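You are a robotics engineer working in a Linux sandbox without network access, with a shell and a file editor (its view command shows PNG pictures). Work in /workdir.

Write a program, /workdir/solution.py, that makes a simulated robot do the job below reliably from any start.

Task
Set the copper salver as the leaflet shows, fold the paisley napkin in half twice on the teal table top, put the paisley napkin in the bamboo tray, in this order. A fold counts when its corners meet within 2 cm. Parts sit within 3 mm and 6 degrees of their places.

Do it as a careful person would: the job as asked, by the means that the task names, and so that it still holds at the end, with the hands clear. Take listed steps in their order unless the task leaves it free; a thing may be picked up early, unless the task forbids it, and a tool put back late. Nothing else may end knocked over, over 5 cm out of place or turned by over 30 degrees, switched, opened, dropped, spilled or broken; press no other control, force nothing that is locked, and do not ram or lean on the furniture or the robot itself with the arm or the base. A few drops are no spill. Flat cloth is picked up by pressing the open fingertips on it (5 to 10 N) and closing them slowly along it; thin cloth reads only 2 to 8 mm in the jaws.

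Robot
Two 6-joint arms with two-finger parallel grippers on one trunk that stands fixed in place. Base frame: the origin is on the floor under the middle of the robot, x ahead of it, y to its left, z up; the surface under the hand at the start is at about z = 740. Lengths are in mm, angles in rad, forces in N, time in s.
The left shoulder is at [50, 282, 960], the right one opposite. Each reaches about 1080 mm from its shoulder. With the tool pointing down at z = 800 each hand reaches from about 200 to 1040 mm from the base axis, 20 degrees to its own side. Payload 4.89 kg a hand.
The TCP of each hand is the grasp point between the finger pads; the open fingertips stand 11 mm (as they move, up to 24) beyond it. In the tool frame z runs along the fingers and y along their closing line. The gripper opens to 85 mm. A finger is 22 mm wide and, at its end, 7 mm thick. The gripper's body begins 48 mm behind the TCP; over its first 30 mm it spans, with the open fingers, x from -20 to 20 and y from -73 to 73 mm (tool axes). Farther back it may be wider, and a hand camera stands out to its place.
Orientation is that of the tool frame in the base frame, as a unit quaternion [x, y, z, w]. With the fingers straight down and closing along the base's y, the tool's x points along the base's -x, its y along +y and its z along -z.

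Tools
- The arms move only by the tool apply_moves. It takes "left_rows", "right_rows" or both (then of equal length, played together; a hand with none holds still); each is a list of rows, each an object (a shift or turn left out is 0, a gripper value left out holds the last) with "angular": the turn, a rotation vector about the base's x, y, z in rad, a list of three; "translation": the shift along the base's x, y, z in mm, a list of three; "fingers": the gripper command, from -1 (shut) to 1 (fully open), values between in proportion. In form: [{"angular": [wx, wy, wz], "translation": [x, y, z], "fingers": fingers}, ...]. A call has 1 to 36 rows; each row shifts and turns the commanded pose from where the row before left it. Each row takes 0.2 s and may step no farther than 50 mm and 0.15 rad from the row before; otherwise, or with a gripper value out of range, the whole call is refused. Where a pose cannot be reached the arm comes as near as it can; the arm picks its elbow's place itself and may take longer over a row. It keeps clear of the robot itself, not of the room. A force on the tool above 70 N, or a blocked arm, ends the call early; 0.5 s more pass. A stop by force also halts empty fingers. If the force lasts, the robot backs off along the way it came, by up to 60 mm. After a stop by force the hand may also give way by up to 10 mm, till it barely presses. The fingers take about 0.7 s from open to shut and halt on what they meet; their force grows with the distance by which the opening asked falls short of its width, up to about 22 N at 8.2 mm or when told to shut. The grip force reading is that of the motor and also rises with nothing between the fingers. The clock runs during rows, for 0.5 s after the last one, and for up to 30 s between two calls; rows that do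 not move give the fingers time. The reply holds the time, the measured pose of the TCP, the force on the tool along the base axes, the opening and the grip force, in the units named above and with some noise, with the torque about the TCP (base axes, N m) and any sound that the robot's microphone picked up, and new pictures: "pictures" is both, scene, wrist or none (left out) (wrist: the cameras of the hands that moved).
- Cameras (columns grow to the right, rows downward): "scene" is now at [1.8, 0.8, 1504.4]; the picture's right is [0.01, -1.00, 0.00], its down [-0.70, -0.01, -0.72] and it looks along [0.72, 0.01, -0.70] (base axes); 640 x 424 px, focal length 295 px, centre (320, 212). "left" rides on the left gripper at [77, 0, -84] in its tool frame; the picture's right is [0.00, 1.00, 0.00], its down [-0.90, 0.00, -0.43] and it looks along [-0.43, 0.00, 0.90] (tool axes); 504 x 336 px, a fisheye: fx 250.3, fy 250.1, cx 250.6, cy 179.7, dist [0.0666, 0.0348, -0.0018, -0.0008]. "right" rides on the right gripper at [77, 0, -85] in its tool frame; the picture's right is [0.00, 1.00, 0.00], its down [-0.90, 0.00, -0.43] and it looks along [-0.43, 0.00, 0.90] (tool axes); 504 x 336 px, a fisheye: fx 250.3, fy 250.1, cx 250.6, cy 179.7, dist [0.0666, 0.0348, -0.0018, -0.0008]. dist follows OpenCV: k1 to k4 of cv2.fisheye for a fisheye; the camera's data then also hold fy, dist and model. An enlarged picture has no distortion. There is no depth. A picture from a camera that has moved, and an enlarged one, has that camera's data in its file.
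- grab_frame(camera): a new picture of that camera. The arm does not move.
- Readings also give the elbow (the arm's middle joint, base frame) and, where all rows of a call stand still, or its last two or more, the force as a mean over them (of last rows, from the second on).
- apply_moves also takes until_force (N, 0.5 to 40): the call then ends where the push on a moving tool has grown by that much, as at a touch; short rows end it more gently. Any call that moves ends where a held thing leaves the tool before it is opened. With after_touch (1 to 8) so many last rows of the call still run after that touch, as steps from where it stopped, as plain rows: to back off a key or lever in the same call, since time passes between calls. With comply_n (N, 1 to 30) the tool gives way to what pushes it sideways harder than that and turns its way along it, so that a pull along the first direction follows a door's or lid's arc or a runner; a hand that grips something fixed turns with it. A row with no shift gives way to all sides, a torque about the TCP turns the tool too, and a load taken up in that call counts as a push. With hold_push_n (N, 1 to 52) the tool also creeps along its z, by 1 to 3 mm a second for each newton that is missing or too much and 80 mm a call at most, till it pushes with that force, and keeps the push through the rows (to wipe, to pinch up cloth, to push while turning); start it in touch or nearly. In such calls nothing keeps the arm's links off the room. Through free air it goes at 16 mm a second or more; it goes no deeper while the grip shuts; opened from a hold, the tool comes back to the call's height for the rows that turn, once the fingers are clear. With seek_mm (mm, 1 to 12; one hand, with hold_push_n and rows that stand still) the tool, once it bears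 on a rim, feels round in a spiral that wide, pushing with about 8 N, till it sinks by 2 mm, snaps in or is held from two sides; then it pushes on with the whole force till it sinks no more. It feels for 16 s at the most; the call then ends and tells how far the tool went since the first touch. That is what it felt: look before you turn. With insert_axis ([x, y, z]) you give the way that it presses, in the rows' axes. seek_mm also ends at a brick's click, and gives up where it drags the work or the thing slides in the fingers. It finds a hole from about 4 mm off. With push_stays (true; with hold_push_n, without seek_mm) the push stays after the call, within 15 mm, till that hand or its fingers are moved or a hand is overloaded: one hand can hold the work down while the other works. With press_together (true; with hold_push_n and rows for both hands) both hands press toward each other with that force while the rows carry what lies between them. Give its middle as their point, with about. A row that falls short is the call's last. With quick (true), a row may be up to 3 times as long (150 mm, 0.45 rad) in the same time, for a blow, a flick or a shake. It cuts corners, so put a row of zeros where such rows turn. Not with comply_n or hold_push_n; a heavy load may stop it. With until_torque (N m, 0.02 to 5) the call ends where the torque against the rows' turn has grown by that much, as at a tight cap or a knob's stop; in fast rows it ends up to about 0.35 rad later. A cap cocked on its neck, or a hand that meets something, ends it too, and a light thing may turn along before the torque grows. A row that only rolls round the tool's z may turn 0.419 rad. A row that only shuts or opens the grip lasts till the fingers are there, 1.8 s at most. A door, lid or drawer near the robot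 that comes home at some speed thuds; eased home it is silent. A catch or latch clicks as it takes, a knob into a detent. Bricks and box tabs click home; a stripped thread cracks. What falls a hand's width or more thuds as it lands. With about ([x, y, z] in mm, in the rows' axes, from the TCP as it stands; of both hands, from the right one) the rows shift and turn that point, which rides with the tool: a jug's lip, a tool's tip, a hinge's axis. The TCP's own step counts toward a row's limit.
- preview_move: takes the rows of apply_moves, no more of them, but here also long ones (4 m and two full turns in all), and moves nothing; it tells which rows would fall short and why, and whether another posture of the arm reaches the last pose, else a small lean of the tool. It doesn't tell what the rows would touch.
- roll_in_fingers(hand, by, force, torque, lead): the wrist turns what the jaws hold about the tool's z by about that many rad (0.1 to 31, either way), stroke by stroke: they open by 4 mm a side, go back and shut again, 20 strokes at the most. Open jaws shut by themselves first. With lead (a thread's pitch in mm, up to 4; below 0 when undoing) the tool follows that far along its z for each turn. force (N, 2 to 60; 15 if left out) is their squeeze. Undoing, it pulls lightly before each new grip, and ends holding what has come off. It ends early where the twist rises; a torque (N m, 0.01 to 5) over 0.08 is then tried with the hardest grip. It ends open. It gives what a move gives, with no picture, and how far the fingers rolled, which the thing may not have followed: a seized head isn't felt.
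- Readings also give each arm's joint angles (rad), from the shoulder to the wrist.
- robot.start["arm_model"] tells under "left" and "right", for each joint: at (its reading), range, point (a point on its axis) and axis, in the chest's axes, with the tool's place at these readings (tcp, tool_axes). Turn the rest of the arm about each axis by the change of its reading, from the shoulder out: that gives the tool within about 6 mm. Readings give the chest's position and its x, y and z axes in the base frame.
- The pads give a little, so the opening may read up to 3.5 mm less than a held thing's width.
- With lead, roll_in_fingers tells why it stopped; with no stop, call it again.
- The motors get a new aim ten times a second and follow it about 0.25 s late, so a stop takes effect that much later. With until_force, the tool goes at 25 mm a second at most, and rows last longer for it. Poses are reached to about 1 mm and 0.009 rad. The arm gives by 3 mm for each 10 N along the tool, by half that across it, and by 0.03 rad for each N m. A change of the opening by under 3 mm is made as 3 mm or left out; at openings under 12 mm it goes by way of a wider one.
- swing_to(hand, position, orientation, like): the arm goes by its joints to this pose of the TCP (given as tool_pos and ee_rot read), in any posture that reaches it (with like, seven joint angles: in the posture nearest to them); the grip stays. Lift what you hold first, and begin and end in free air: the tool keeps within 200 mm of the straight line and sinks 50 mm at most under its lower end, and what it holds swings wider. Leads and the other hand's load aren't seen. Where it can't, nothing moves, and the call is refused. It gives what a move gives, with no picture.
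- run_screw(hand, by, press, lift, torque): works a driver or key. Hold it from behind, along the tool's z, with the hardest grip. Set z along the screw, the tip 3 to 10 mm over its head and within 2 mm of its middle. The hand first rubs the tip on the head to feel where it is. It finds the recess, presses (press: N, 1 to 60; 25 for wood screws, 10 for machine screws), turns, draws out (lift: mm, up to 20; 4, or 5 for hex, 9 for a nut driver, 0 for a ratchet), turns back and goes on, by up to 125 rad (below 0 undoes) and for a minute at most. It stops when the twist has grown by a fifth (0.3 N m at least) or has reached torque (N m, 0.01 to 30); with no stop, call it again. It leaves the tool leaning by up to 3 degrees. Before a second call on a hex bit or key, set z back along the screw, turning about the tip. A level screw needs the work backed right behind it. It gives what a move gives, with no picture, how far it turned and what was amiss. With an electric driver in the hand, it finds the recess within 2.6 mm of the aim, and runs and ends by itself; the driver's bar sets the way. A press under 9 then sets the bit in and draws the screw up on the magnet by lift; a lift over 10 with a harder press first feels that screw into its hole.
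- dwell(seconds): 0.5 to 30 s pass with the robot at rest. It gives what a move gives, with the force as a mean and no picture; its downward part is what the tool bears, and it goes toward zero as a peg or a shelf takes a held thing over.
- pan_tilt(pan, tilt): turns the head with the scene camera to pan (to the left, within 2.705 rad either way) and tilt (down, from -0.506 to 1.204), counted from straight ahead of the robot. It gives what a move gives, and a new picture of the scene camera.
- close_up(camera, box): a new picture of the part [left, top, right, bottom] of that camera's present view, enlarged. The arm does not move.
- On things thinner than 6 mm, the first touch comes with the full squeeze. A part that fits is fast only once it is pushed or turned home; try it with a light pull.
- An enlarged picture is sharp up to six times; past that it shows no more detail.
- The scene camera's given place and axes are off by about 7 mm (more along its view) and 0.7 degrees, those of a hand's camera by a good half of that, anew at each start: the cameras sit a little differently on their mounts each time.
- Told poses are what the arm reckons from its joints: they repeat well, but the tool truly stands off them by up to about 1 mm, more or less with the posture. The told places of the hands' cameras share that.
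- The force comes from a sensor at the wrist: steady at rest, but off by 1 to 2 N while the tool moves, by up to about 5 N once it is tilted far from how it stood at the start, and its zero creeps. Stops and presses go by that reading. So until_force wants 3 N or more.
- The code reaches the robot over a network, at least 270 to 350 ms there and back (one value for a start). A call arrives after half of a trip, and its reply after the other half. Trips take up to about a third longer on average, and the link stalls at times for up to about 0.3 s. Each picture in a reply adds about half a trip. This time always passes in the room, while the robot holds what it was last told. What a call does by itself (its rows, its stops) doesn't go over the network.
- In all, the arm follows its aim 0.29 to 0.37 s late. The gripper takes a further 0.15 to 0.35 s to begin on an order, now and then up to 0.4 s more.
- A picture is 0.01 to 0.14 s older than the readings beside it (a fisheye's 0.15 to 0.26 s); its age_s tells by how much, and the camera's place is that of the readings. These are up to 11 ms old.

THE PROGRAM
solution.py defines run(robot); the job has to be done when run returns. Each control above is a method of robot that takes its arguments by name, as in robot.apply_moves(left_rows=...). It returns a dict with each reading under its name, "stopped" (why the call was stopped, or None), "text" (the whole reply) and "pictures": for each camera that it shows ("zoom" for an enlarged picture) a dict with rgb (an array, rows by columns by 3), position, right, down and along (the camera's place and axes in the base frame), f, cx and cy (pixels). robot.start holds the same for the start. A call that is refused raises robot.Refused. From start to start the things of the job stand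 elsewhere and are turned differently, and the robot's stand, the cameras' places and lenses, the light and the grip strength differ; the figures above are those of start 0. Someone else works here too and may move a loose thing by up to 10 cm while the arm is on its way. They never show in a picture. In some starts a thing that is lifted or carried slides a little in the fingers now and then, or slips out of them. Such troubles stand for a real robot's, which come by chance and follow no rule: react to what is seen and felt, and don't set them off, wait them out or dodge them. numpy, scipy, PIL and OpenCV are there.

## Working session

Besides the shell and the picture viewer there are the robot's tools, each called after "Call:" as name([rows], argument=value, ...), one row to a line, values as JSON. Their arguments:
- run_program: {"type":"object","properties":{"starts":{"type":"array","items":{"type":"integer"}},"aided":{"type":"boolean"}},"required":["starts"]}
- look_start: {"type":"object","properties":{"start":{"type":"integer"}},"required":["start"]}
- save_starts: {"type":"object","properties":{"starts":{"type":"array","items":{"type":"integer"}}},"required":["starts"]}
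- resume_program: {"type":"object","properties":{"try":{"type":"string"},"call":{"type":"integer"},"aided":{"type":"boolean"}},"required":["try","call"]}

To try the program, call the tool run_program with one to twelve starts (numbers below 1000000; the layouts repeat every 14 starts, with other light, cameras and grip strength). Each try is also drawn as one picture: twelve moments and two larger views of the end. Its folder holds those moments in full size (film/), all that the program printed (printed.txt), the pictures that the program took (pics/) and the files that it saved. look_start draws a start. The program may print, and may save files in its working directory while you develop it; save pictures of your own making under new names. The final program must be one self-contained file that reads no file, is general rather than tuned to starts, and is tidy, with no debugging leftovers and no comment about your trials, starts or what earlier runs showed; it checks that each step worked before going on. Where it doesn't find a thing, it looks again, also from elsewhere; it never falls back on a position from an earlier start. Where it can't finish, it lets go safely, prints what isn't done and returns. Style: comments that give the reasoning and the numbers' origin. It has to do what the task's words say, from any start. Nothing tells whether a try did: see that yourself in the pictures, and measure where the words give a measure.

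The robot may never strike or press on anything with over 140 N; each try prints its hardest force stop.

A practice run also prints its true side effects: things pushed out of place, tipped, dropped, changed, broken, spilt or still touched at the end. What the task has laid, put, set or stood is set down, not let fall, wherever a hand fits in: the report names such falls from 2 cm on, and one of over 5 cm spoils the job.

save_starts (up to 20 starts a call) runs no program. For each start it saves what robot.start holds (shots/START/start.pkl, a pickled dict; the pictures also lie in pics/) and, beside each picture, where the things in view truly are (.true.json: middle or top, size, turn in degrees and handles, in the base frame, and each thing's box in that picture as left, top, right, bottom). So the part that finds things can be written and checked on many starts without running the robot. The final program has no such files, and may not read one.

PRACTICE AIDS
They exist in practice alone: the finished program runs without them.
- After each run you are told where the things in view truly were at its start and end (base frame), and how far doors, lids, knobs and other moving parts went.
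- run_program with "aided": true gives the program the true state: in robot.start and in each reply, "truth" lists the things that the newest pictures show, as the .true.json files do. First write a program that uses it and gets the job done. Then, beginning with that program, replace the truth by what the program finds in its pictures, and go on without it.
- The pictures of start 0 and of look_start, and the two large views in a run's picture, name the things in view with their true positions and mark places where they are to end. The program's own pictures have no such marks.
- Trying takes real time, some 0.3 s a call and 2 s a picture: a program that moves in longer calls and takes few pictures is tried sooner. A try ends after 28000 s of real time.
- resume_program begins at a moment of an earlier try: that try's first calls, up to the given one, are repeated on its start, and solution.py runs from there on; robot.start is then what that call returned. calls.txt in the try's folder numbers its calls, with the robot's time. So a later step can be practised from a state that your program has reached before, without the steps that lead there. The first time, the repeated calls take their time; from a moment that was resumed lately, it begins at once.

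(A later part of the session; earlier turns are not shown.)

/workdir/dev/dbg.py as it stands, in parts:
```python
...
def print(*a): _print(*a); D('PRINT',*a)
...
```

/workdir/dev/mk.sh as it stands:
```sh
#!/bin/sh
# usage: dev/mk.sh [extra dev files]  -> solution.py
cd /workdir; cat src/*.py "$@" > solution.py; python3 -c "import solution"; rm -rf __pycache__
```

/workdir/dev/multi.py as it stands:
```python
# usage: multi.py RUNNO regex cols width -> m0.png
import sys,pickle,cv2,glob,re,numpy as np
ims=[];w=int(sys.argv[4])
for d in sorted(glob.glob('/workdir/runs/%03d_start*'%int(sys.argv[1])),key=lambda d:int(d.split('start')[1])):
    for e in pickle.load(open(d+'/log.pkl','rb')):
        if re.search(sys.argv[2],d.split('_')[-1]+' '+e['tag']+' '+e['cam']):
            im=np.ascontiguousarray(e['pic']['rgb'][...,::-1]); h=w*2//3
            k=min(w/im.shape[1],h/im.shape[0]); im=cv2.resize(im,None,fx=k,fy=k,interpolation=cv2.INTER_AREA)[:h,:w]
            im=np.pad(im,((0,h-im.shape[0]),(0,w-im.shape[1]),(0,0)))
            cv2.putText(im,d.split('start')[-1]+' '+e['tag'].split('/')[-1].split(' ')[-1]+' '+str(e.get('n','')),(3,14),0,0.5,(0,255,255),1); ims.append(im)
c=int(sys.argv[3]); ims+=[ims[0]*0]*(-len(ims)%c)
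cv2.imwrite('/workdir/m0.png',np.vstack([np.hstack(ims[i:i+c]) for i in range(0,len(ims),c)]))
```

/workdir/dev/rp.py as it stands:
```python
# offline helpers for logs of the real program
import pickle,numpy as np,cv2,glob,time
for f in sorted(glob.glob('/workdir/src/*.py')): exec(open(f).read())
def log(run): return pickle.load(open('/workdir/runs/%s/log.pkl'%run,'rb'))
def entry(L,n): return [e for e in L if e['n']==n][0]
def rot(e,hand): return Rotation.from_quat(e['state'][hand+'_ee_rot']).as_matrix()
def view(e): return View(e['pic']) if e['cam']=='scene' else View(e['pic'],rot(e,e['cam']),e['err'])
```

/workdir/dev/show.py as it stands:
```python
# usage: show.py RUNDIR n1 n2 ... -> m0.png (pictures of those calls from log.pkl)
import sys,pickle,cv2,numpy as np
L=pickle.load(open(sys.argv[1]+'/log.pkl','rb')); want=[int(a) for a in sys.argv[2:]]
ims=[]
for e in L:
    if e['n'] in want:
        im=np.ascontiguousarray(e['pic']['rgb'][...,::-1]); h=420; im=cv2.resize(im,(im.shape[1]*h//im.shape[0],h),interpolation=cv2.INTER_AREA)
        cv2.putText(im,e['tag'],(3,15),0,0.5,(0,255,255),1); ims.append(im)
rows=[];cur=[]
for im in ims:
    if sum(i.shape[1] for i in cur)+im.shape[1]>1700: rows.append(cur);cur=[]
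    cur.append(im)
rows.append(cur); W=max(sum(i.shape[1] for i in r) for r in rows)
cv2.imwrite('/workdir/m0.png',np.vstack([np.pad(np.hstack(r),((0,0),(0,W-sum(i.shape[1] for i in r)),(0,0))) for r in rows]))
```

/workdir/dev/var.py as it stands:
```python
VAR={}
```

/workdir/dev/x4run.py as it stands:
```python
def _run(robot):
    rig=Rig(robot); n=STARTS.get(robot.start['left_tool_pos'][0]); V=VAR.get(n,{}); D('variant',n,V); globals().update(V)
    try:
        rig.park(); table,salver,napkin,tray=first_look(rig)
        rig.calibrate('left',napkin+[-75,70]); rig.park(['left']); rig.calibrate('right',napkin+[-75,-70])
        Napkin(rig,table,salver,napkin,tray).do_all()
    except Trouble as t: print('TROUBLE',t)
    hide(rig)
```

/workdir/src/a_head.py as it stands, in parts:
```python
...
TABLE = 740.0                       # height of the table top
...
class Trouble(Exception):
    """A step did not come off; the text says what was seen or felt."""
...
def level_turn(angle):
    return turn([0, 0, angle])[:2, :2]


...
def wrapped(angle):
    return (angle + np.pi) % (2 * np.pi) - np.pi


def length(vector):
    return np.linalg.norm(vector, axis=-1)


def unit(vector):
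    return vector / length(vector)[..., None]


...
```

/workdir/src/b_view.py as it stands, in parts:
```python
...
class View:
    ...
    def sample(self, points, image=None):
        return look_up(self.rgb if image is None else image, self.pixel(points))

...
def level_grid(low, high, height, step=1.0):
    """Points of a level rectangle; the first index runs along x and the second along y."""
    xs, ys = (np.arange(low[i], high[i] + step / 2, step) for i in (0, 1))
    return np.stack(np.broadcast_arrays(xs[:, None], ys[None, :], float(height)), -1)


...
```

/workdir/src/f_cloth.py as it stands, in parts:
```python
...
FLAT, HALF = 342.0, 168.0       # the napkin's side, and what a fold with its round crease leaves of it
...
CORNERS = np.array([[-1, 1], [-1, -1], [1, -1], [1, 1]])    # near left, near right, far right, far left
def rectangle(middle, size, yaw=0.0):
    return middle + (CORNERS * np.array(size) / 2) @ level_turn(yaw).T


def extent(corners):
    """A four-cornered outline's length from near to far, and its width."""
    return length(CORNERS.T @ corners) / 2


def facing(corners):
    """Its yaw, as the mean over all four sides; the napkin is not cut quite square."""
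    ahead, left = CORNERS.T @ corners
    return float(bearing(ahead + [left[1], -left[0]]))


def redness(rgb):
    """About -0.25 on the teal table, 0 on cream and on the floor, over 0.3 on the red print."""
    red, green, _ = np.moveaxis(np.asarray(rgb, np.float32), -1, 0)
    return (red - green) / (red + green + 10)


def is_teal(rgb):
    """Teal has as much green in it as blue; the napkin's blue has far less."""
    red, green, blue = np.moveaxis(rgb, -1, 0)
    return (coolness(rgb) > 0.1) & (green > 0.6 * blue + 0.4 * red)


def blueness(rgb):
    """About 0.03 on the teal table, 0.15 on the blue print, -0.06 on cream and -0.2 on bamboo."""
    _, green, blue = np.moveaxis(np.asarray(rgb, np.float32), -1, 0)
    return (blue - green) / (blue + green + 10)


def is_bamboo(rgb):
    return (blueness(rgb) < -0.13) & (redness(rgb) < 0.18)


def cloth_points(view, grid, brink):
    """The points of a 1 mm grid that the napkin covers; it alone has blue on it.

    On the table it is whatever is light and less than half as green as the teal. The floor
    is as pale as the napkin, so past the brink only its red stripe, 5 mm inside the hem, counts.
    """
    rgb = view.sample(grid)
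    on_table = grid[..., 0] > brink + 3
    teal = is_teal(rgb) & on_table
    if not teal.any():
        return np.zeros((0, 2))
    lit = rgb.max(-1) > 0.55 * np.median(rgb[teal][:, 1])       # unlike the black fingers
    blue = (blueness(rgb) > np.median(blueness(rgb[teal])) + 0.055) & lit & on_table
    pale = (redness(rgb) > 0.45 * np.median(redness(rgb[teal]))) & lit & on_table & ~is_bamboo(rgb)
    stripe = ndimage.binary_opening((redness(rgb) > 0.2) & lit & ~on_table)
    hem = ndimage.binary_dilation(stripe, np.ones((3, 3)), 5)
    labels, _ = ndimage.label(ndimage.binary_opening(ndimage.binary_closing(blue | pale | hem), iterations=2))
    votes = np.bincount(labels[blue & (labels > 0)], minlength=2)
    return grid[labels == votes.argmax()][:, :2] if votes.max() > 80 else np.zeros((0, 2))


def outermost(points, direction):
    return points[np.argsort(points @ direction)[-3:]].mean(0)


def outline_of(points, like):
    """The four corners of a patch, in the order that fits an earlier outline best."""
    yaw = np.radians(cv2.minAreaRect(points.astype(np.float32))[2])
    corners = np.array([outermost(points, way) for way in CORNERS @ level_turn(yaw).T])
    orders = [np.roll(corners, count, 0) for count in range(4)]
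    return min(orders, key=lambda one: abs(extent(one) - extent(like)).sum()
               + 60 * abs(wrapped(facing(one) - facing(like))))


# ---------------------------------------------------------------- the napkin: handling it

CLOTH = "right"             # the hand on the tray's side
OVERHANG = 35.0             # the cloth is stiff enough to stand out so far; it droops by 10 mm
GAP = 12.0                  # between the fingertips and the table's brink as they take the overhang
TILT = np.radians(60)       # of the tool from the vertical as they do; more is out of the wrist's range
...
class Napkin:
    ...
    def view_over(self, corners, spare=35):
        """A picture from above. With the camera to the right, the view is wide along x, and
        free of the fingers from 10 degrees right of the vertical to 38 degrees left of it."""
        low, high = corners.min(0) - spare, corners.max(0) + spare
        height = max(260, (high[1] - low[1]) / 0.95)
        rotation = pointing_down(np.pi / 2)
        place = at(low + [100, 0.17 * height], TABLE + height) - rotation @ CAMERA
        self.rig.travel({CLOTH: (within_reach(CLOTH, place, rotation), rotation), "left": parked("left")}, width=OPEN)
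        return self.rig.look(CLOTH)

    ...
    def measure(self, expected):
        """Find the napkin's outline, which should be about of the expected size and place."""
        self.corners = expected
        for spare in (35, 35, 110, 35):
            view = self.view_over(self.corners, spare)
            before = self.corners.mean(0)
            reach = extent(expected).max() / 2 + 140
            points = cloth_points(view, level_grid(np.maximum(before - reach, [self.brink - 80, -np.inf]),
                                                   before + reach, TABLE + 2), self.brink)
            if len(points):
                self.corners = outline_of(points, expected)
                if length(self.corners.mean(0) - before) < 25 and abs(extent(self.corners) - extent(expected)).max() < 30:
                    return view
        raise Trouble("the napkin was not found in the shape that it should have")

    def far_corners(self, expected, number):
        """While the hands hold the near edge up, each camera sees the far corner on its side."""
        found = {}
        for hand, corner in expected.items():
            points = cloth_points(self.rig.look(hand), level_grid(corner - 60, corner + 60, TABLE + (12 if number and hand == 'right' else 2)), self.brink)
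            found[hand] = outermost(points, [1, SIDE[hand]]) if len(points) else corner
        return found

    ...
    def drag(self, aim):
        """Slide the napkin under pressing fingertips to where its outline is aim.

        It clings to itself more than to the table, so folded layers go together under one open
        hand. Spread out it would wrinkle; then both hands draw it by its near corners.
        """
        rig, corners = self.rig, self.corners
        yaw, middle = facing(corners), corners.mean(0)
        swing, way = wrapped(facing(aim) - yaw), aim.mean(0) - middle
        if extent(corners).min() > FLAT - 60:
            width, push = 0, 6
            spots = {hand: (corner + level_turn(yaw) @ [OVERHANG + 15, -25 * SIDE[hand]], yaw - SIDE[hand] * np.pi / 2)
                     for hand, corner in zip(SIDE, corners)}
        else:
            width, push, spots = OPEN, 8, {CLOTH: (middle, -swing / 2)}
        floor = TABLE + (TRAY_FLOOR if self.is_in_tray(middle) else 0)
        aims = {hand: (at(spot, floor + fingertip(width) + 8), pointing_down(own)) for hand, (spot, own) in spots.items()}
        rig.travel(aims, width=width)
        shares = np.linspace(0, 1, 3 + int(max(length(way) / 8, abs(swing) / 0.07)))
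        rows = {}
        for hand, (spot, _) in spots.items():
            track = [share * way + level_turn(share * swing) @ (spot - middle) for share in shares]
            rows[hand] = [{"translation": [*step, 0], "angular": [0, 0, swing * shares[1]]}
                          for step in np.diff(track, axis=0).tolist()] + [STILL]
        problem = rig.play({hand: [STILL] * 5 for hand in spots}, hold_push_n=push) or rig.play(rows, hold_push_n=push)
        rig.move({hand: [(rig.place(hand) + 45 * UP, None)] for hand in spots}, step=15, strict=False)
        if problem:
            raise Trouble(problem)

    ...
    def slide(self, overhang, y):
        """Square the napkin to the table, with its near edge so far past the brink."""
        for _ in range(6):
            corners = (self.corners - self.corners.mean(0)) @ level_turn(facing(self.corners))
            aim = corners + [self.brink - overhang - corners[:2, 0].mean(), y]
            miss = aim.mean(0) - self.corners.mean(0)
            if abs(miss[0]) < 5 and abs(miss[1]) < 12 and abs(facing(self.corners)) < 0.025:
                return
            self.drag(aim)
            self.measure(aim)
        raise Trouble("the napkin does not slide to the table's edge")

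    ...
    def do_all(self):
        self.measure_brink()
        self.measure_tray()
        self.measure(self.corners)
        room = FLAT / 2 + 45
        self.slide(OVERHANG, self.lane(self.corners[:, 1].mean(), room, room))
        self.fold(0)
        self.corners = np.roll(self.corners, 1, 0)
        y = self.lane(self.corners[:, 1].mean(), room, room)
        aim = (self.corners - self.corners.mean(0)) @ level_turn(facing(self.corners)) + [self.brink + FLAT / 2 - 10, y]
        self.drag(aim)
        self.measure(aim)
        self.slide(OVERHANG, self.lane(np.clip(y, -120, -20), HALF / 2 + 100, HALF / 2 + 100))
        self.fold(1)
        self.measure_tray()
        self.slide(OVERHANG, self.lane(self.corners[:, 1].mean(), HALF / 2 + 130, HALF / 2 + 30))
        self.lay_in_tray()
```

Call:
run_program(starts=[0,3,5,8], aided=true)

```text
start 0: the program ran to its end; ended at 185 s after 83 calls; force stops 0; side effects: none; picture: runs/024_start0/film.png
truly, at the start (base frame, mm): glass holder middle [730.0, 412.0, 760.0], turned 16.0 degrees; guest glass middle [853.0, 381.0, 780.0], turned 100.0 degrees; glass holder middle [740.0, 170.0, 760.0], turned 85.0 degrees; guest glass middle [657.0, 194.0, 780.0], turned -88.0 degrees; sugar pot middle [726.0, 67.0, 760.0], turned 111.0 degrees; sugar pot lid middle [628.0, 111.0, 755.0], turned 106.0 degrees; paisley napkin middle [830.0, -179.0, 740.0], its own corners [[651.0, -4.0, 741.0], [658.0, -347.0, 741.0], [1000.0, -347.0, 741.0], [993.0, -3.0, 741.0]], 100% lying open; teal table top top [963.0, -150.0, 740.0], turned -90.0 degrees; guest basket top [866.0, -507.0, 745.0], turned -89.0 degrees; copper salver middle [878.0, 180.0, 746.0], turned -90.0 degrees
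truly, at the end (base frame, mm): glass holder middle [740.0, 170.0, 760.0], turned 85.0 degrees; guest glass middle [657.0, 194.0, 780.0], turned -88.0 degrees; sugar pot middle [726.0, 67.0, 760.0], turned 111.0 degrees; sugar pot lid middle [628.0, 111.0, 755.0], turned 106.0 degrees; paisley napkin middle [644.0, -167.0, 710.0], its own corners [[572.0, 10.0, 597.0], [582.0, -332.0, 596.0], [780.0, -340.0, 741.0], [780.0, 4.0, 741.0]], 63% lying open; teal table top top [963.0, -150.0, 740.0], turned -90.0 degrees; guest basket top [866.0, -507.0, 745.0], turned -89.0 degrees
TROUBLE the napkin does not slide to the table's edge

start 3: the program ran to its end; ended at 214 s after 103 calls; force stops 0; side effects: none; picture: runs/024_start3/film.png
truly, at the start (base frame, mm): glass holder middle [829.0, 556.0, 760.0], turned -104.0 degrees; guest glass middle [721.0, 548.0, 780.0], turned -74.0 degrees; glass holder middle [794.0, 395.0, 760.0], turned 116.0 degrees; guest glass middle [685.0, 387.0, 780.0], turned -90.0 degrees; sugar pot middle [790.0, 289.0, 760.0], turned -95.0 degrees; sugar pot lid middle [687.0, 315.0, 755.0], turned -89.0 degrees; paisley napkin middle [902.0, 22.0, 740.0], its own corners [[716.0, 190.0, 741.0], [738.0, -153.0, 741.0], [1079.0, -139.0, 741.0], [1057.0, 204.0, 741.0]], 100% lying open; teal table top top [1013.0, 50.0, 740.0], turned -90.0 degrees; guest basket top [794.0, -310.0, 745.0], turned -93.0 degrees; bamboo tray middle [794.0, -310.0, 754.0], turned -93.0 degrees
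truly, at the end (base frame, mm): glass holder middle [794.0, 395.0, 760.0], turned 116.0 degrees; guest glass middle [685.0, 387.0, 780.0], turned -90.0 degrees; sugar pot middle [790.0, 289.0, 760.0], turned -95.0 degrees; sugar pot lid middle [687.0, 315.0, 755.0], turned -89.0 degrees; paisley napkin middle [686.0, 38.0, 704.0], its own corners [[630.0, 216.0, 583.0], [635.0, -127.0, 583.0], [817.0, -134.0, 741.0], [815.0, 210.0, 741.0]], 61% lying open; teal table top top [1013.0, 50.0, 740.0], turned -90.0 degrees
TROUBLE the napkin was not found in the shape that it should have

start 5: the program ran to its end; ended at 190 s after 87 calls; force stops 0; side effects: none; picture: runs/024_start5/film.png
truly, at the start (base frame, mm): glass holder middle [881.0, 468.0, 760.0], turned 50.0 degrees; guest glass middle [641.0, 350.0, 780.0], turned -92.0 degrees; glass holder middle [733.0, 305.0, 760.0], turned 88.0 degrees; guest glass middle [659.0, 516.0, 780.0], turned 135.0 degrees; sugar pot middle [742.0, 187.0, 760.0], turned -117.0 degrees; sugar pot lid middle [635.0, 200.0, 755.0], turned -88.0 degrees; paisley napkin middle [858.0, -87.0, 740.0], its own corners [[676.0, 85.0, 741.0], [690.0, -259.0, 741.0], [1031.0, -251.0, 741.0], [1017.0, 92.0, 741.0]], 100% lying open; teal table top top [963.0, -50.0, 740.0], turned -90.0 degrees; guest basket top [783.0, -419.0, 745.0], turned -91.0 degrees; copper salver middle [878.0, 280.0, 746.0], turned -90.0 degrees; bamboo tray middle [783.0, -419.0, 754.0], turned -91.0 degrees
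truly, at the end (base frame, mm): guest glass middle [641.0, 350.0, 780.0], turned -92.0 degrees; glass holder middle [733.0, 305.0, 760.0], turned 88.0 degrees; sugar pot middle [742.0, 187.0, 760.0], turned -117.0 degrees; sugar pot lid middle [635.0, 200.0, 755.0], turned -88.0 degrees; paisley napkin middle [644.0, -82.0, 710.0], its own corners [[572.0, 94.0, 596.0], [583.0, -247.0, 598.0], [781.0, -253.0, 741.0], [779.0, 91.0, 741.0]], 62% lying open; teal table top top [963.0, -50.0, 740.0], turned -90.0 degrees
TROUBLE the napkin does not slide to the table's edge

start 8: the program ran to its end; ended at 93 s after 51 calls; force stops 0; side effects: none; picture: runs/024_start8/film.png
truly, at the start (base frame, mm): glass holder middle [850.0, 386.0, 760.0], turned 134.0 degrees; guest glass middle [683.0, 355.0, 780.0], turned -88.0 degrees; glass holder middle [695.0, 191.0, 760.0], turned 89.0 degrees; guest glass middle [713.0, 88.0, 780.0], turned -1.0 degrees; sugar pot middle [605.0, 250.0, 760.0], turned -120.0 degrees; sugar pot lid middle [637.0, 105.0, 755.0], turned -88.0 degrees; paisley napkin middle [840.0, -158.0, 740.0], its own corners [[664.0, 20.0, 741.0], [666.0, -324.0, 741.0], [1007.0, -328.0, 741.0], [1005.0, 15.0, 741.0]], 100% lying open; teal table top top [963.0, -150.0, 740.0], turned -90.0 degrees; guest basket top [871.0, -462.0, 745.0], turned -90.0 degrees; copper salver middle [878.0, 180.0, 746.0], turned -90.0 degrees
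truly, at the end (base frame, mm): glass holder middle [695.0, 191.0, 760.0], turned 89.0 degrees; guest glass middle [713.0, 88.0, 780.0], turned -1.0 degrees; sugar pot middle [605.0, 250.0, 760.0], turned -120.0 degrees; sugar pot lid middle [637.0, 105.0, 755.0], turned -88.0 degrees; paisley napkin middle [840.0, -158.0, 740.0], its own corners [[664.0, 20.0, 741.0], [666.0, -324.0, 741.0], [1007.0, -328.0, 741.0], [1005.0, 15.0, 741.0]], 100% lying open; teal table top top [963.0, -150.0, 740.0], turned -90.0 degrees; guest basket top [871.0, -462.0, 745.0], turned -90.0 degrees
TROUBLE the napkin was not found in the shape that it should have
```

```bash
cd /workdir; for s in 0 8; do cat runs/024_start$s/dbg.txt; done; python3 dev/multi.py 24 'start(0|8) .*view_over' 5 360
```

```text
variant 0 {}
calib left [ 1.72  1.15 -5.43 -4.69 -9.23 -2.82]
calib right [ 0.    2.98 -0.99 -4.76 -6.12 -0.33]
brink 589.
tray [867,-506] err [1,1] -1
41 seen [[62,-1],[69,-348],[408,-347],[404,-4]] T [[62,-4],[69,-347],[411,-347],[404,-3]] top 2
47 seen [[-10,-4],[-20,-332],[309,-341],[306,3]] T [[-20,4],[-22,-338],[310,-341],[305,3]] top 5
53 seen [[-10,-5],[-15,-332],[289,-340],[285,3]] T [[-14,4],[-17,-338],[291,-339],[285,4]] top 6
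63 seen [[-9,-6],[-11,-331],[267,-340],[264,3]] T [[-15,6],[-10,-336],[269,-339],[263,5]] top 4
69 seen [[-10,-8],[-8,-331],[246,-337],[241,9]] T [[-20,3],[-7,-337],[246,-337],[239,6]] top 8
75 seen [[-9,-5],[-6,-333],[218,-339],[217,3]] T [[-11,8],[-2,-330],[218,-340],[218,3]] top 7
81 seen [[-9,-5],[-10,-333],[190,-339],[191,4]] T [[-17,10],[-7,-332],[191,-340],[191,4]] top 9
   d03 [-208,6] d12 [-198,8]
PRINT TROUBLE the napkin does not slide to the table's edge
variant 8 {}
calib left [ 3.29  2.16 -0.65 -0.7   5.82  5.62]
calib right [ 1.47  4.37 -5.96 -6.75  1.02 -0.16]
brink 588.5
tray [871,-462] err [0,0] 0
PRINT TROUBLE the napkin was not found in the shape that it should have
```

View /workdir/m0.png

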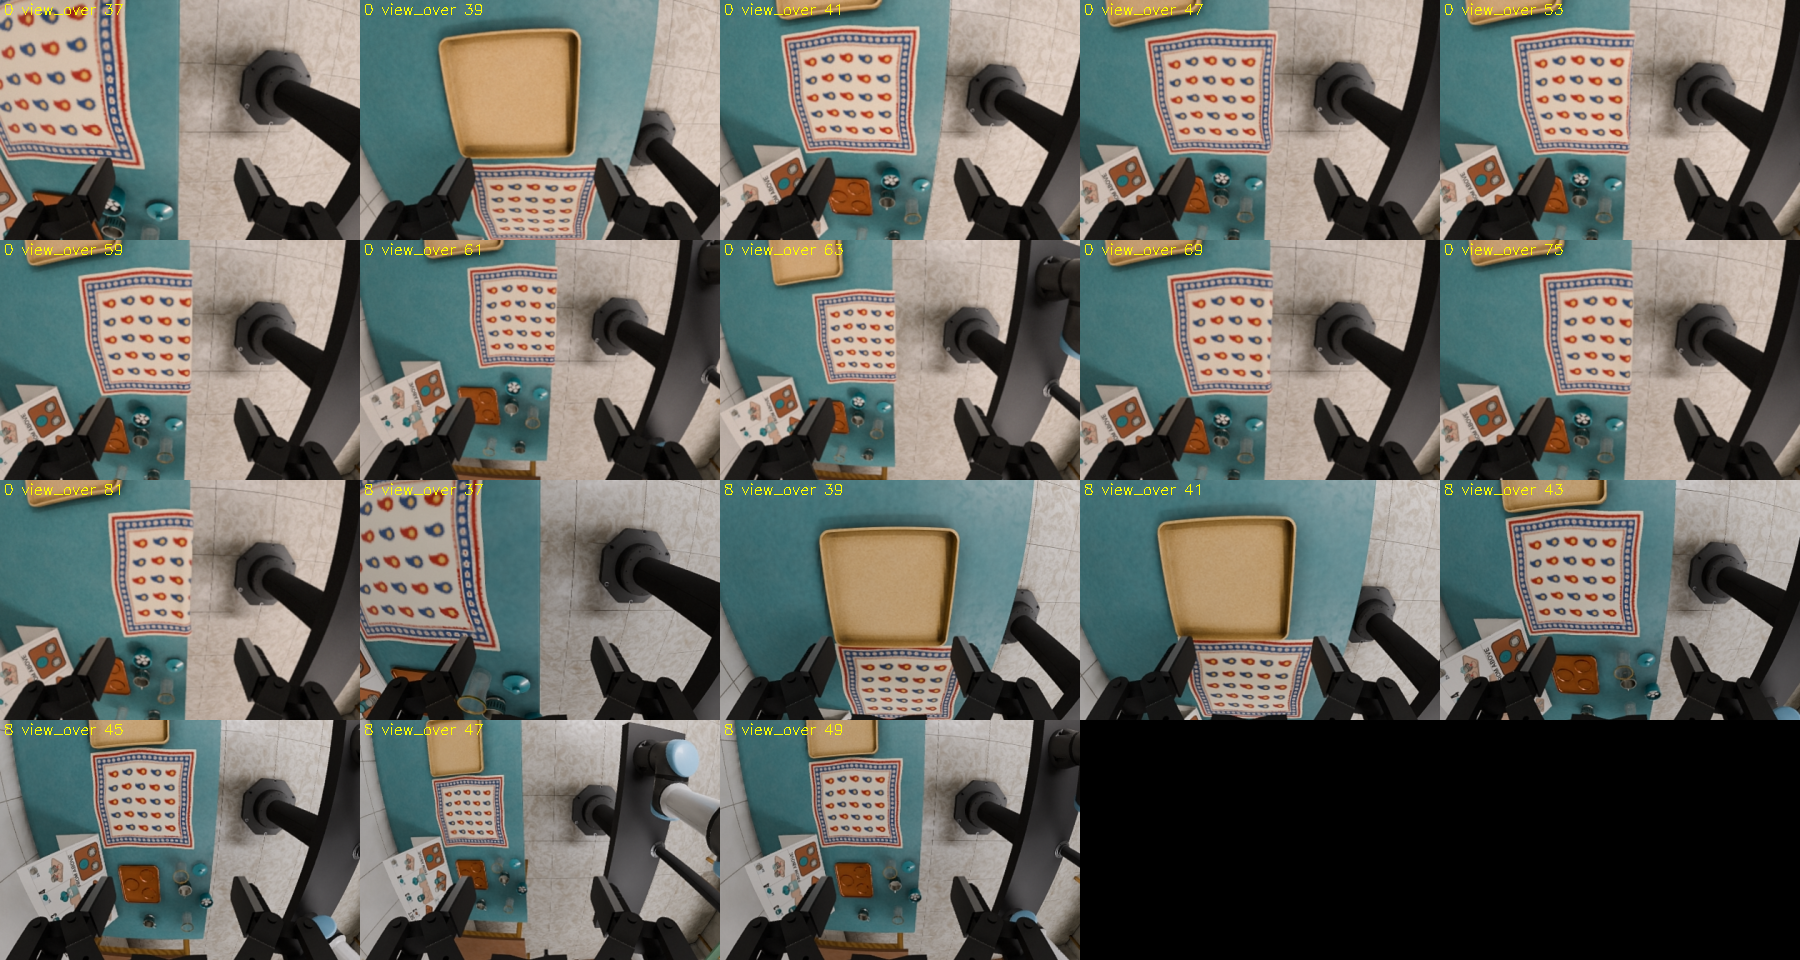

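```bash
cd /workdir
python3 - <<'E'
p='/workdir/src/f_cloth.py'; s=open(p).read()
a=s.index('def cloth_points'); b=s.index('def outermost')
s=s[:a]+'''def cloth_points(view, grid):
    """The points of a 1 mm grid on the table that the napkin covers: the patch with blue on it
    among those that are light and less than half as green as the teal."""
    rgb = view.sample(grid)
    teal = is_teal(rgb)
    if not teal.any():
        return np.zeros((0, 2))
    table = np.median(rgb[teal], 0)
    lit = rgb.max(-1) > 0.55 * table[1]         # unlike the black fingers
    blue = (blueness(rgb) > blueness(table) + 0.055) & lit
    pale = (redness(rgb) > 0.45 * redness(table)) & lit & ~is_bamboo(rgb)
    labels, _ = ndimage.label(ndimage.binary_opening(ndimage.binary_closing(blue | pale), iterations=2))
    votes = np.bincount(labels[blue & (labels > 0)], minlength=2)
    return grid[labels == votes.argmax()][:, :2] if votes.max() > 80 else np.zeros((0, 2))


'''+s[b:]
a=s.index('def outline_of'); b=s.index('# ---------------------------------------------------------------- the napkin: handling')
s=s[:a]+'''def outline_of(points, like, near, far):
    """The four corners of a patch, in the order that fits an earlier outline best. It was sought
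    between two values of x; a side that is cut off there gets the length that it had before."""
    yaw = np.radians(cv2.minAreaRect(points.astype(np.float32))[2])
    corners = np.array([outermost(points, way) for way in CORNERS @ level_turn(yaw).T])
    corners = min((np.roll(corners, count, 0) for count in range(4)),
                  key=lambda one: abs(extent(one) - extent(like)).sum() + 60 * abs(wrapped(facing(one) - facing(like))))
    for end, other in ((0, 3), (3, 0), (1, 2), (2, 1)):
        side = unit(corners[end] - corners[other])
        if (corners[end, 0] < near + 5 and side[0] < -0.7) or (corners[end, 0] > far - 5 and side[0] > 0.7):
            corners[end] = corners[other] + side * length(like[end] - like[other])
    return corners


'''+s[b:]
s=s.replace('''OVERHANG = 35.0             # the cloth is stiff enough to stand out so far; it droops by 10 mm
GAP = 12.0 ''','''OVERHANG = 25.0             # the cloth is stiff enough to stand out so far; at 35 mm it hangs down
GAP = 4.0  ''')
a=s.index("        self.corners = expected\n"); b=s.index("    def far_corners")
s=s[:a]+'''        self.corners = expected
        # The floor is as pale as the napkin, and so is the leaflet, which may touch it as it lies at first.
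        near, far = self.brink + 3, self.brink + (FLAT + 35 if is_spread(expected) else 600)
        for spare in (35, 35, 110, 35):
            view = self.view_over(self.corners, spare)
            before = self.corners.mean(0)
            points = cloth_points(view, level_grid((near, before[1] - 330), (far, before[1] + 330), TABLE + 2))
            if len(points):
                self.corners = outline_of(points, expected, near, far)
                if length(self.corners.mean(0) - before) < 25 and abs(extent(self.corners) - extent(expected)).max() < 30:
                    return view
        raise Trouble("the napkin was not found in the shape that it should have")

'''+s[b:]
s=s.replace("else 2)), self.brink)","else 2)))")
s=s.replace("if extent(corners).min() > FLAT - 60:","if is_spread(corners):")
s=s.replace('''def facing(corners)''','''def is_spread(corners):
    return extent(corners).min() > (FLAT + HALF) / 2


def facing(corners)''')
s=s.replace("[OVERHANG + 15, -25","[OVERHANG + 25, -25").replace("abs(miss[0]) < 5 and","abs(miss[0]) < 4 and").replace("self.brink + FLAT / 2 - 10, y]","self.brink + FLAT / 2, y]")
open(p,'w').write(s)
E
cat > /tmp/s5.py <<'E'
exec(open('/workdir/dev/rp.py').read())
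np.set_printoptions(precision=0,suppress=True,linewidth=200)
for s,ns in ((0,(41,47,53)),(8,(43,45)),(3,(41,43)),(5,(41,43))):
    L=log('024_start%d'%s); b=638.5 if s==3 else 588.5
    for n in ns:
        e=[e for e in L if e['n']==n]
        if not e: continue
        e=e[0]; C=np.array([t for t in e['truth'] if t['name']=='paisley napkin'][0]['own_corners'])[:,:2]
        P=cloth_points(view(e),level_grid((b+3,C[:,1].mean()-330),(b+377,C[:,1].mean()+330),742))
        print(s,n,(outline_of(P,rectangle(C.mean(0),(342,342)),b+3,b+377)-C).tolist().__repr__()[:0],(outline_of(P,rectangle(C.mean(0),(342,342)),b+3,b+377)-C).ravel())
E
python3 /tmp/s5.py; dev/mk.sh dev/dbg.py dev/var.py dev/x4.py dev/x4run.py
```

```text
0 41  [-1.  0. -0.  1. -1. -0. -1. -2.]
0 47  [-16.   0. -10.  -1.  -0.   0.   0.   0.]
0 53  [-42.  -1. -35.   1.  -2.  -0.   0.  -0.]
8 43  [-0. -1.  0.  2.  1. -0. -1. 31.]
8 45  [-0. -1.  0.  2.  1. -0.  1. -4.]
3 41  [   0.   -2.    0.    0. -188.  -12.    1.    1.]
3 43  [ 2.  0.  2.  0.  3.  2.  3. -9.]
5 41  [ 2.  0.  2.  1.  3.  0.  3. -6.]
5 43  [ 0. -0.  2.  1.  3.  0.  2. -7.]
```

```bash
cd /workdir; sed -i 's/(FLAT + 35 if is_spread/(FLAT - 7 if is_spread/' src/f_cloth.py; sed -i 's/b+377/b+335/g' /tmp/s5.py; python3 /tmp/s5.py; python3 dev/show.py runs/024_start3 41 43; dev/mk.sh dev/dbg.py dev/var.py dev/x4.py dev/x4run.py
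```

```text
0 41  [ -0.   1.  -0.   1.  -1.  -1.  -0. -10.]
0 47  [-16.   0. -10.  -1.  -0.   1.   0.   0.]
0 53  [-42.  -1. -35.   1.  -2.  -0.   0.  -1.]
8 43  [  0.  -1.   0.   2.   1.   0.   1. -12.]
8 45  [  0.  -0.   0.   2.   1.  -1.   1. -11.]
3 41  [   0.   -2.    0.    0. -188.  -12.    1.   -6.]
3 43  [  2.   0.   2.   0.   2.  -2.   3. -11.]
5 41  [  2.  -0.   2.   2.   2.  -3.   2. -14.]
5 43  [  1.  -1.   2.   1.   3.  -4.   2. -13.]
```

View /workdir/m0.png

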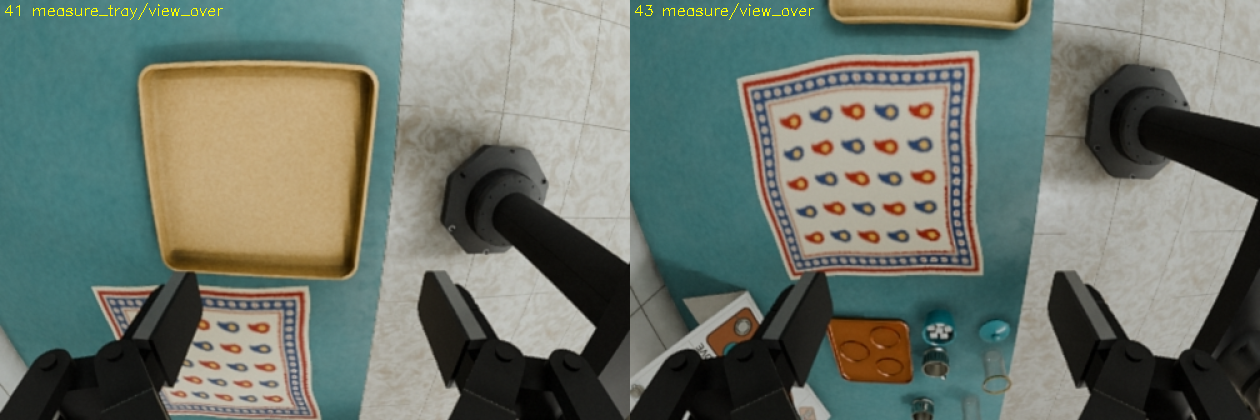

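```bash
cd /workdir; sed -i 's|(high\[1\] - low\[1\]) / 0.95)|(high[1] - low[1]) / 0.9)|; s|\[100, 0.17 \* height\]|[100, 0.19 * height]|' src/f_cloth.py; dev/mk.sh dev/dbg.py dev/var.py dev/x4.py dev/x4run.py
```

```text
(no output)
```

Call:
run_program(starts=[0,3,5,8], aided=true)

```text
start 0: the program ran to its end; ended at 293 s after 125 calls; force stops 0; side effects: none; picture: runs/025_start0/film.png
truly, at the start (base frame, mm): glass holder middle [730.0, 412.0, 760.0], turned 16.0 degrees; guest glass middle [853.0, 381.0, 780.0], turned 100.0 degrees; glass holder middle [740.0, 170.0, 760.0], turned 85.0 degrees; guest glass middle [657.0, 194.0, 780.0], turned -88.0 degrees; sugar pot middle [726.0, 67.0, 760.0], turned 111.0 degrees; sugar pot lid middle [628.0, 111.0, 755.0], turned 106.0 degrees; paisley napkin middle [830.0, -179.0, 740.0], its own corners [[651.0, -4.0, 741.0], [658.0, -347.0, 741.0], [1000.0, -347.0, 741.0], [993.0, -3.0, 741.0]], 100% lying open; teal table top top [963.0, -150.0, 740.0], turned -90.0 degrees; guest basket top [866.0, -507.0, 745.0], turned -89.0 degrees; copper salver middle [878.0, 180.0, 746.0], turned -90.0 degrees
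truly, at the end (base frame, mm): glass holder middle [740.0, 170.0, 760.0], turned 85.0 degrees; sugar pot middle [726.0, 67.0, 760.0], turned 111.0 degrees; sugar pot lid middle [628.0, 111.0, 755.0], turned 106.0 degrees; paisley napkin middle [872.0, -524.0, 749.0], its own corners [[799.0, -436.0, 748.0], [786.0, -448.0, 748.0], [780.0, -448.0, 746.0], [805.0, -444.0, 749.0]], 27% lying open; teal table top top [963.0, -150.0, 740.0], turned -90.0 degrees

start 3: the program ran to its end; ended at 263 s after 111 calls; force stops 0; side effects: none; picture: runs/025_start3/film.png
truly, at the start (base frame, mm): glass holder middle [829.0, 556.0, 760.0], turned -104.0 degrees; guest glass middle [721.0, 548.0, 780.0], turned -74.0 degrees; glass holder middle [794.0, 395.0, 760.0], turned 116.0 degrees; guest glass middle [685.0, 387.0, 780.0], turned -90.0 degrees; sugar pot middle [790.0, 289.0, 760.0], turned -95.0 degrees; sugar pot lid middle [687.0, 315.0, 755.0], turned -89.0 degrees; paisley napkin middle [902.0, 22.0, 740.0], its own corners [[716.0, 190.0, 741.0], [738.0, -153.0, 741.0], [1079.0, -139.0, 741.0], [1057.0, 204.0, 741.0]], 100% lying open; teal table top top [1013.0, 50.0, 740.0], turned -90.0 degrees; guest basket top [794.0, -310.0, 745.0], turned -93.0 degrees; bamboo tray middle [794.0, -310.0, 754.0], turned -93.0 degrees
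truly, at the end (base frame, mm): sugar pot middle [790.0, 289.0, 760.0], turned -95.0 degrees; paisley napkin middle [800.0, -320.0, 749.0], its own corners [[724.0, -230.0, 750.0], [718.0, -242.0, 747.0], [716.0, -241.0, 746.0], [722.0, -246.0, 749.0]], 26% lying open; teal table top top [1013.0, 50.0, 740.0], turned -90.0 degrees

start 5: the program ran to its end; ended at 277 s after 117 calls; force stops 0; side effects: none; picture: runs/025_start5/film.png
truly, at the start (base frame, mm): glass holder middle [881.0, 468.0, 760.0], turned 50.0 degrees; guest glass middle [641.0, 350.0, 780.0], turned -92.0 degrees; glass holder middle [733.0, 305.0, 760.0], turned 88.0 degrees; guest glass middle [659.0, 516.0, 780.0], turned 135.0 degrees; sugar pot middle [742.0, 187.0, 760.0], turned -117.0 degrees; sugar pot lid middle [635.0, 200.0, 755.0], turned -88.0 degrees; paisley napkin middle [858.0, -87.0, 740.0], its own corners [[676.0, 85.0, 741.0], [690.0, -259.0, 741.0], [1031.0, -251.0, 741.0], [1017.0, 92.0, 741.0]], 100% lying open; teal table top top [963.0, -50.0, 740.0], turned -90.0 degrees; guest basket top [783.0, -419.0, 745.0], turned -91.0 degrees; copper salver middle [878.0, 280.0, 746.0], turned -90.0 degrees; bamboo tray middle [783.0, -419.0, 754.0], turned -91.0 degrees
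truly, at the end (base frame, mm): sugar pot middle [742.0, 187.0, 760.0], turned -117.0 degrees; sugar pot lid middle [635.0, 200.0, 755.0], turned -88.0 degrees; paisley napkin middle [789.0, -425.0, 749.0], its own corners [[707.0, -338.0, 751.0], [704.0, -347.0, 747.0], [705.0, -348.0, 746.0], [716.0, -352.0, 751.0]], 27% lying open; teal table top top [963.0, -50.0, 740.0], turned -90.0 degrees

start 8: the program ran to its end; ended at 145 s after 72 calls; force stops 0; side effects: none; picture: runs/025_start8/film.png
truly, at the start (base frame, mm): glass holder middle [850.0, 386.0, 760.0], turned 134.0 degrees; guest glass middle [683.0, 355.0, 780.0], turned -88.0 degrees; glass holder middle [695.0, 191.0, 760.0], turned 89.0 degrees; guest glass middle [713.0, 88.0, 780.0], turned -1.0 degrees; sugar pot middle [605.0, 250.0, 760.0], turned -120.0 degrees; sugar pot lid middle [637.0, 105.0, 755.0], turned -88.0 degrees; paisley napkin middle [840.0, -158.0, 740.0], its own corners [[664.0, 20.0, 741.0], [666.0, -324.0, 741.0], [1007.0, -328.0, 741.0], [1005.0, 15.0, 741.0]], 100% lying open; teal table top top [963.0, -150.0, 740.0], turned -90.0 degrees; guest basket top [871.0, -462.0, 745.0], turned -90.0 degrees; copper salver middle [878.0, 180.0, 746.0], turned -90.0 degrees
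truly, at the end (base frame, mm): glass holder middle [695.0, 192.0, 760.0], turned 89.0 degrees; guest glass middle [707.0, 128.0, 782.0], turned -16.0 degrees; sugar pot middle [605.0, 250.0, 760.0], turned -120.0 degrees; sugar pot lid middle [637.0, 105.0, 755.0], turned -88.0 degrees; paisley napkin middle [725.0, -118.0, 742.0], its own corners [[789.0, 71.0, 741.0], [828.0, -263.0, 741.0], [802.0, -295.0, 741.0], [797.0, 49.0, 741.0]], 55% lying open; teal table top top [963.0, -150.0, 740.0], turned -90.0 degrees
TROUBLE the napkin was not found in the shape that it should have
```

```bash
cd /workdir; for s in 0 3 5 8; do grep -v calib runs/025_start$s/dbg.txt; done
```

```text
variant 0 {}
brink 589.5
tray [867,-509] err [1,-2] -1
41 seen [[60,-3],[68,-347],[410,-348],[402,-14]] T [[62,-4],[68,-347],[410,-347],[404,-3]] top 2
47 seen [[-25,6],[-22,-339],[320,-342],[317,2]] T [[-24,4],[-20,-339],[320,-342],[316,2]] top 2
51 scoop True [-10,-323] [2.0, 1.7]
54 far [[208,2],[211,-342]] T [[12,4],[14,-338],[212,-342],[208,2]] tcp [[11,-10],[11,-323]] [1.7, 1.7]
57 far [[207,2],[211,-342]] T [[154,2],[160,-340],[212,-342],[208,2]] tcp [[154,-12],[160,-325]] [1.7, 1.7]
62 seen [[38,5],[43,-347],[211,-340],[204,3]] T [[206,1],[206,-339],[212,-341],[202,2]] top 18
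   d03 [4,-1] d12 [-6,2]
68 seen [[7,-47],[-1,-241],[351,-261],[347,-95]] T [[8,-76],[346,-101],[348,-95],[8,-79]] top 18
   d03 [1,3] d12 [-3,-6]
74 seen [[-27,-51],[-21,-221],[331,-210],[316,-44]] T [[-24,-55],[314,-50],[318,-44],[-26,-58]] top 18
   d03 [1,3] d12 [-3,-6]
80 seen [[-24,-37],[-25,-205],[327,-207],[319,-41]] T [[-24,-40],[318,-47],[320,-41],[-24,-43]] top 18
   d03 [0,3] d12 [-2,-6]
84 scoop True [-59,-191] [2.8, 2.0]
87 far [[210,-30],[216,-199]] T [[12,-39],[208,-36],[212,-30],[12,-43]] tcp [[11,-58],[10,-190]] [2.0, 2.0]
90 far [[200,-45],[217,-202]] T [[164,-35],[208,-36],[210,-30],[164,-38]] tcp [[164,-54],[169,-185]] [2.0, 2.0]
99 seen [[40,-42],[68,-217],[228,-198],[201,-29]] T [[210,-47],[198,-36],[200,-30],[208,-53]] top 30
   d03 [1,6] d12 [-2,-6] d32 [8,-23] MAX 25
tray [867,-509] err [1,-2] -1
107 seen [[-29,-39],[-17,-211],[144,-206],[133,-39]] T [[140,-57],[130,-44],[134,-39],[138,-63]] top 30
   d03 [2,6] d12 [-3,-5] d32 [5,-24] MAX 25
113 seen [[-26,-35],[-21,-206],[140,-208],[135,-40]] T [[142,-58],[132,-45],[136,-40],[140,-64]] top 30
   d03 [2,6] d12 [-4,-5] d32 [4,-24] MAX 25
117 scoop True [-121] [6.7]
123 seen [[194,-612],[369,-603],[379,-446],[190,-446]] T [[210,-436],[196,-448],[190,-448],[216,-444]] top 38
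   d03 [-6,8] d12 [6,0] d32 [25,4] MAX 25
variant 3 {}
brink 640.
tray [797,-307] err [3,3] 0
43 seen [[78,191],[100,-152],[442,-140],[420,195]] T [[76,190],[98,-153],[439,-139],[417,204]] top 2
49 seen [[-28,212],[-24,-130],[318,-131],[314,212]] T [[-27,211],[-21,-131],[318,-133],[312,211]] top 3
53 scoop True [196,-114] [10.0, 2.4]
56 far [[203,209],[209,-133]] T [[17,195],[12,-128],[209,-134],[206,209]] tcp [[12,195],[11,-114]] [10.0, 1.6]
59 far [[203,210],[208,-134]] T [[150,193],[156,-130],[209,-134],[205,209]] tcp [[145,193],[156,-116]] [10.0, 1.6]
64 seen [[42,213],[44,-137],[213,-130],[204,213]] T [[203,207],[209,-127],[211,-133],[203,210]] top 19
   d03 [0,-3] d12 [-2,6]
70 seen [[9,128],[0,-35],[349,-54],[350,112]] T [[10,124],[343,110],[349,111],[7,125]] top 19
   d03 [3,-1] d12 [-6,-1]
76 seen [[-22,98],[-21,-67],[329,-72],[319,92]] T [[-15,95],[310,91],[317,93],[-18,95]] top 18
   d03 [3,0] d12 [-7,-2]
80 scoop True [76,-56] [1.9, 1.9]
83 far [[214,92],[217,-75]] T [[15,93],[211,90],[218,92],[15,95]] tcp [[11,76],[11,-56]] [1.9, 1.9]
86 far [[214,92],[218,-78]] T [[170,88],[211,90],[218,92],[170,90]] tcp [[170,70],[174,-61]] [1.9, 1.9]
91 seen [[55,89],[70,-80],[233,-71],[223,92]] T [[221,89],[210,93],[216,95],[213,89]] top 34
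   d03 [8,0] d12 [-6,-2] d32 [-3,-6] MAX 12
tray [797,-307] err [3,3] 0
99 seen [[-26,124],[-18,-46],[145,-47],[142,116]] T [[140,114],[129,118],[135,119],[131,114]] top 34
   d03 [9,0] d12 [-6,-1] d32 [-4,-5] MAX 12
103 scoop True [39] [7.3]
109 seen [[75,-408],[245,-399],[246,-230],[85,-225]] T [[84,-230],[78,-242],[76,-241],[82,-246]] top 41
   d03 [2,16] d12 [2,-1] d32 [6,-5] MAX 16
variant 5 {}
brink 590.5
tray [784,-419] err [1,0] 1
43 seen [[87,85],[102,-257],[444,-254],[429,79]] T [[86,85],[100,-259],[440,-251],[426,92]] top 2
49 seen [[-27,95],[-21,-249],[321,-246],[315,96]] T [[-28,95],[-22,-248],[318,-249],[312,95]] top 3
53 scoop True [79,-233] [10.0, 2.0]
56 far [[205,95],[215,-246]] T [[18,77],[12,-247],[214,-248],[206,96]] tcp [[12,79],[11,-233]] [10.4, 1.6]
59 far [[204,95],[215,-246]] T [[154,79],[164,-246],[212,-248],[204,96]] tcp [[148,80],[164,-232]] [10.4, 1.6]
64 seen [[47,98],[48,-254],[217,-245],[206,96]] T [[208,90],[214,-245],[214,-247],[202,96]] top 19
   d03 [5,-6] d12 [0,2]
70 seen [[10,19],[-5,-143],[346,-167],[349,1]] T [[10,16],[344,-2],[346,-2],[4,11]] top 19
   d03 [6,5] d12 [-2,0]
76 seen [[-21,8],[-24,-156],[328,-159],[318,9]] T [[-18,5],[314,6],[316,7],[-24,-1]] top 19
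   d03 [6,6] d12 [-2,-1]
80 scoop True [-14,-146] [2.4, 2.4]
83 far [[211,9],[216,-156]] T [[14,5],[210,11],[212,11],[12,-1]] tcp [[12,-14],[11,-146]] [2.0, 2.4]
86 far [[211,9],[217,-159]] T [[168,7],[210,11],[212,11],[166,0]] tcp [[166,-13],[170,-145]] [2.0, 2.4]
91 seen [[28,0],[62,-162],[229,-153],[223,14]] T [[220,10],[210,12],[212,12],[220,-1]] top 21
   d03 [1,11] d12 [-2,0] d32 [7,-13] MAX 16
tray [784,-419] err [1,0] 1
99 seen [[-31,33],[-13,-157],[154,-161],[163,7]] T [[160,3],[150,6],[152,6],[158,-8]] top 21
   d03 [1,11] d12 [-2,0] d32 [6,-14] MAX 17
105 seen [[-35,25],[-12,-162],[155,-162],[160,6]] T [[156,2],[146,4],[148,5],[156,-8]] top 21
   d03 [1,10] d12 [-2,-1] d32 [7,-13] MAX 16
109 scoop True [-69] [3.2]
115 seen [[114,-508],[290,-503],[280,-334],[116,-333]] T [[116,-338],[114,-347],[114,-348],[126,-352]] top 28
   d03 [-9,14] d12 [-1,1] d32 [11,-4] MAX 17
variant 8 {}
brink 589.
tray [871,-462] err [0,0] 0
43 seen [[75,19],[77,-322],[419,-329],[417,3]] T [[75,20],[77,-324],[418,-328],[416,15]] top 2
49 seen [[-29,51],[-23,-291],[319,-292],[313,50]] T [[-26,50],[-20,-292],[320,-294],[313,50]] top 2
53 scoop True [35,-275] [2.1, 2.1]
56 far [[208,103],[212,-294]] T [[12,43],[13,-290],[214,-295],[207,49]] tcp [[11,34],[12,-275]] [1.5, 1.5]
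59 far [[208,103],[211,-294]] T [[150,66],[159,-268],[212,-295],[207,49]] tcp [[149,57],[159,-253]] [1.5, 1.5]
PRINT TROUBLE the napkin was not found in the shape that it should have
```

```bash
cd /workdir
python3 dev/multi.py 25 'start0 (86|87|89|90|99|123) |start3 (64|86|91|109) |start5 (91|115) ' 4 440
```

```text
(no output)
```

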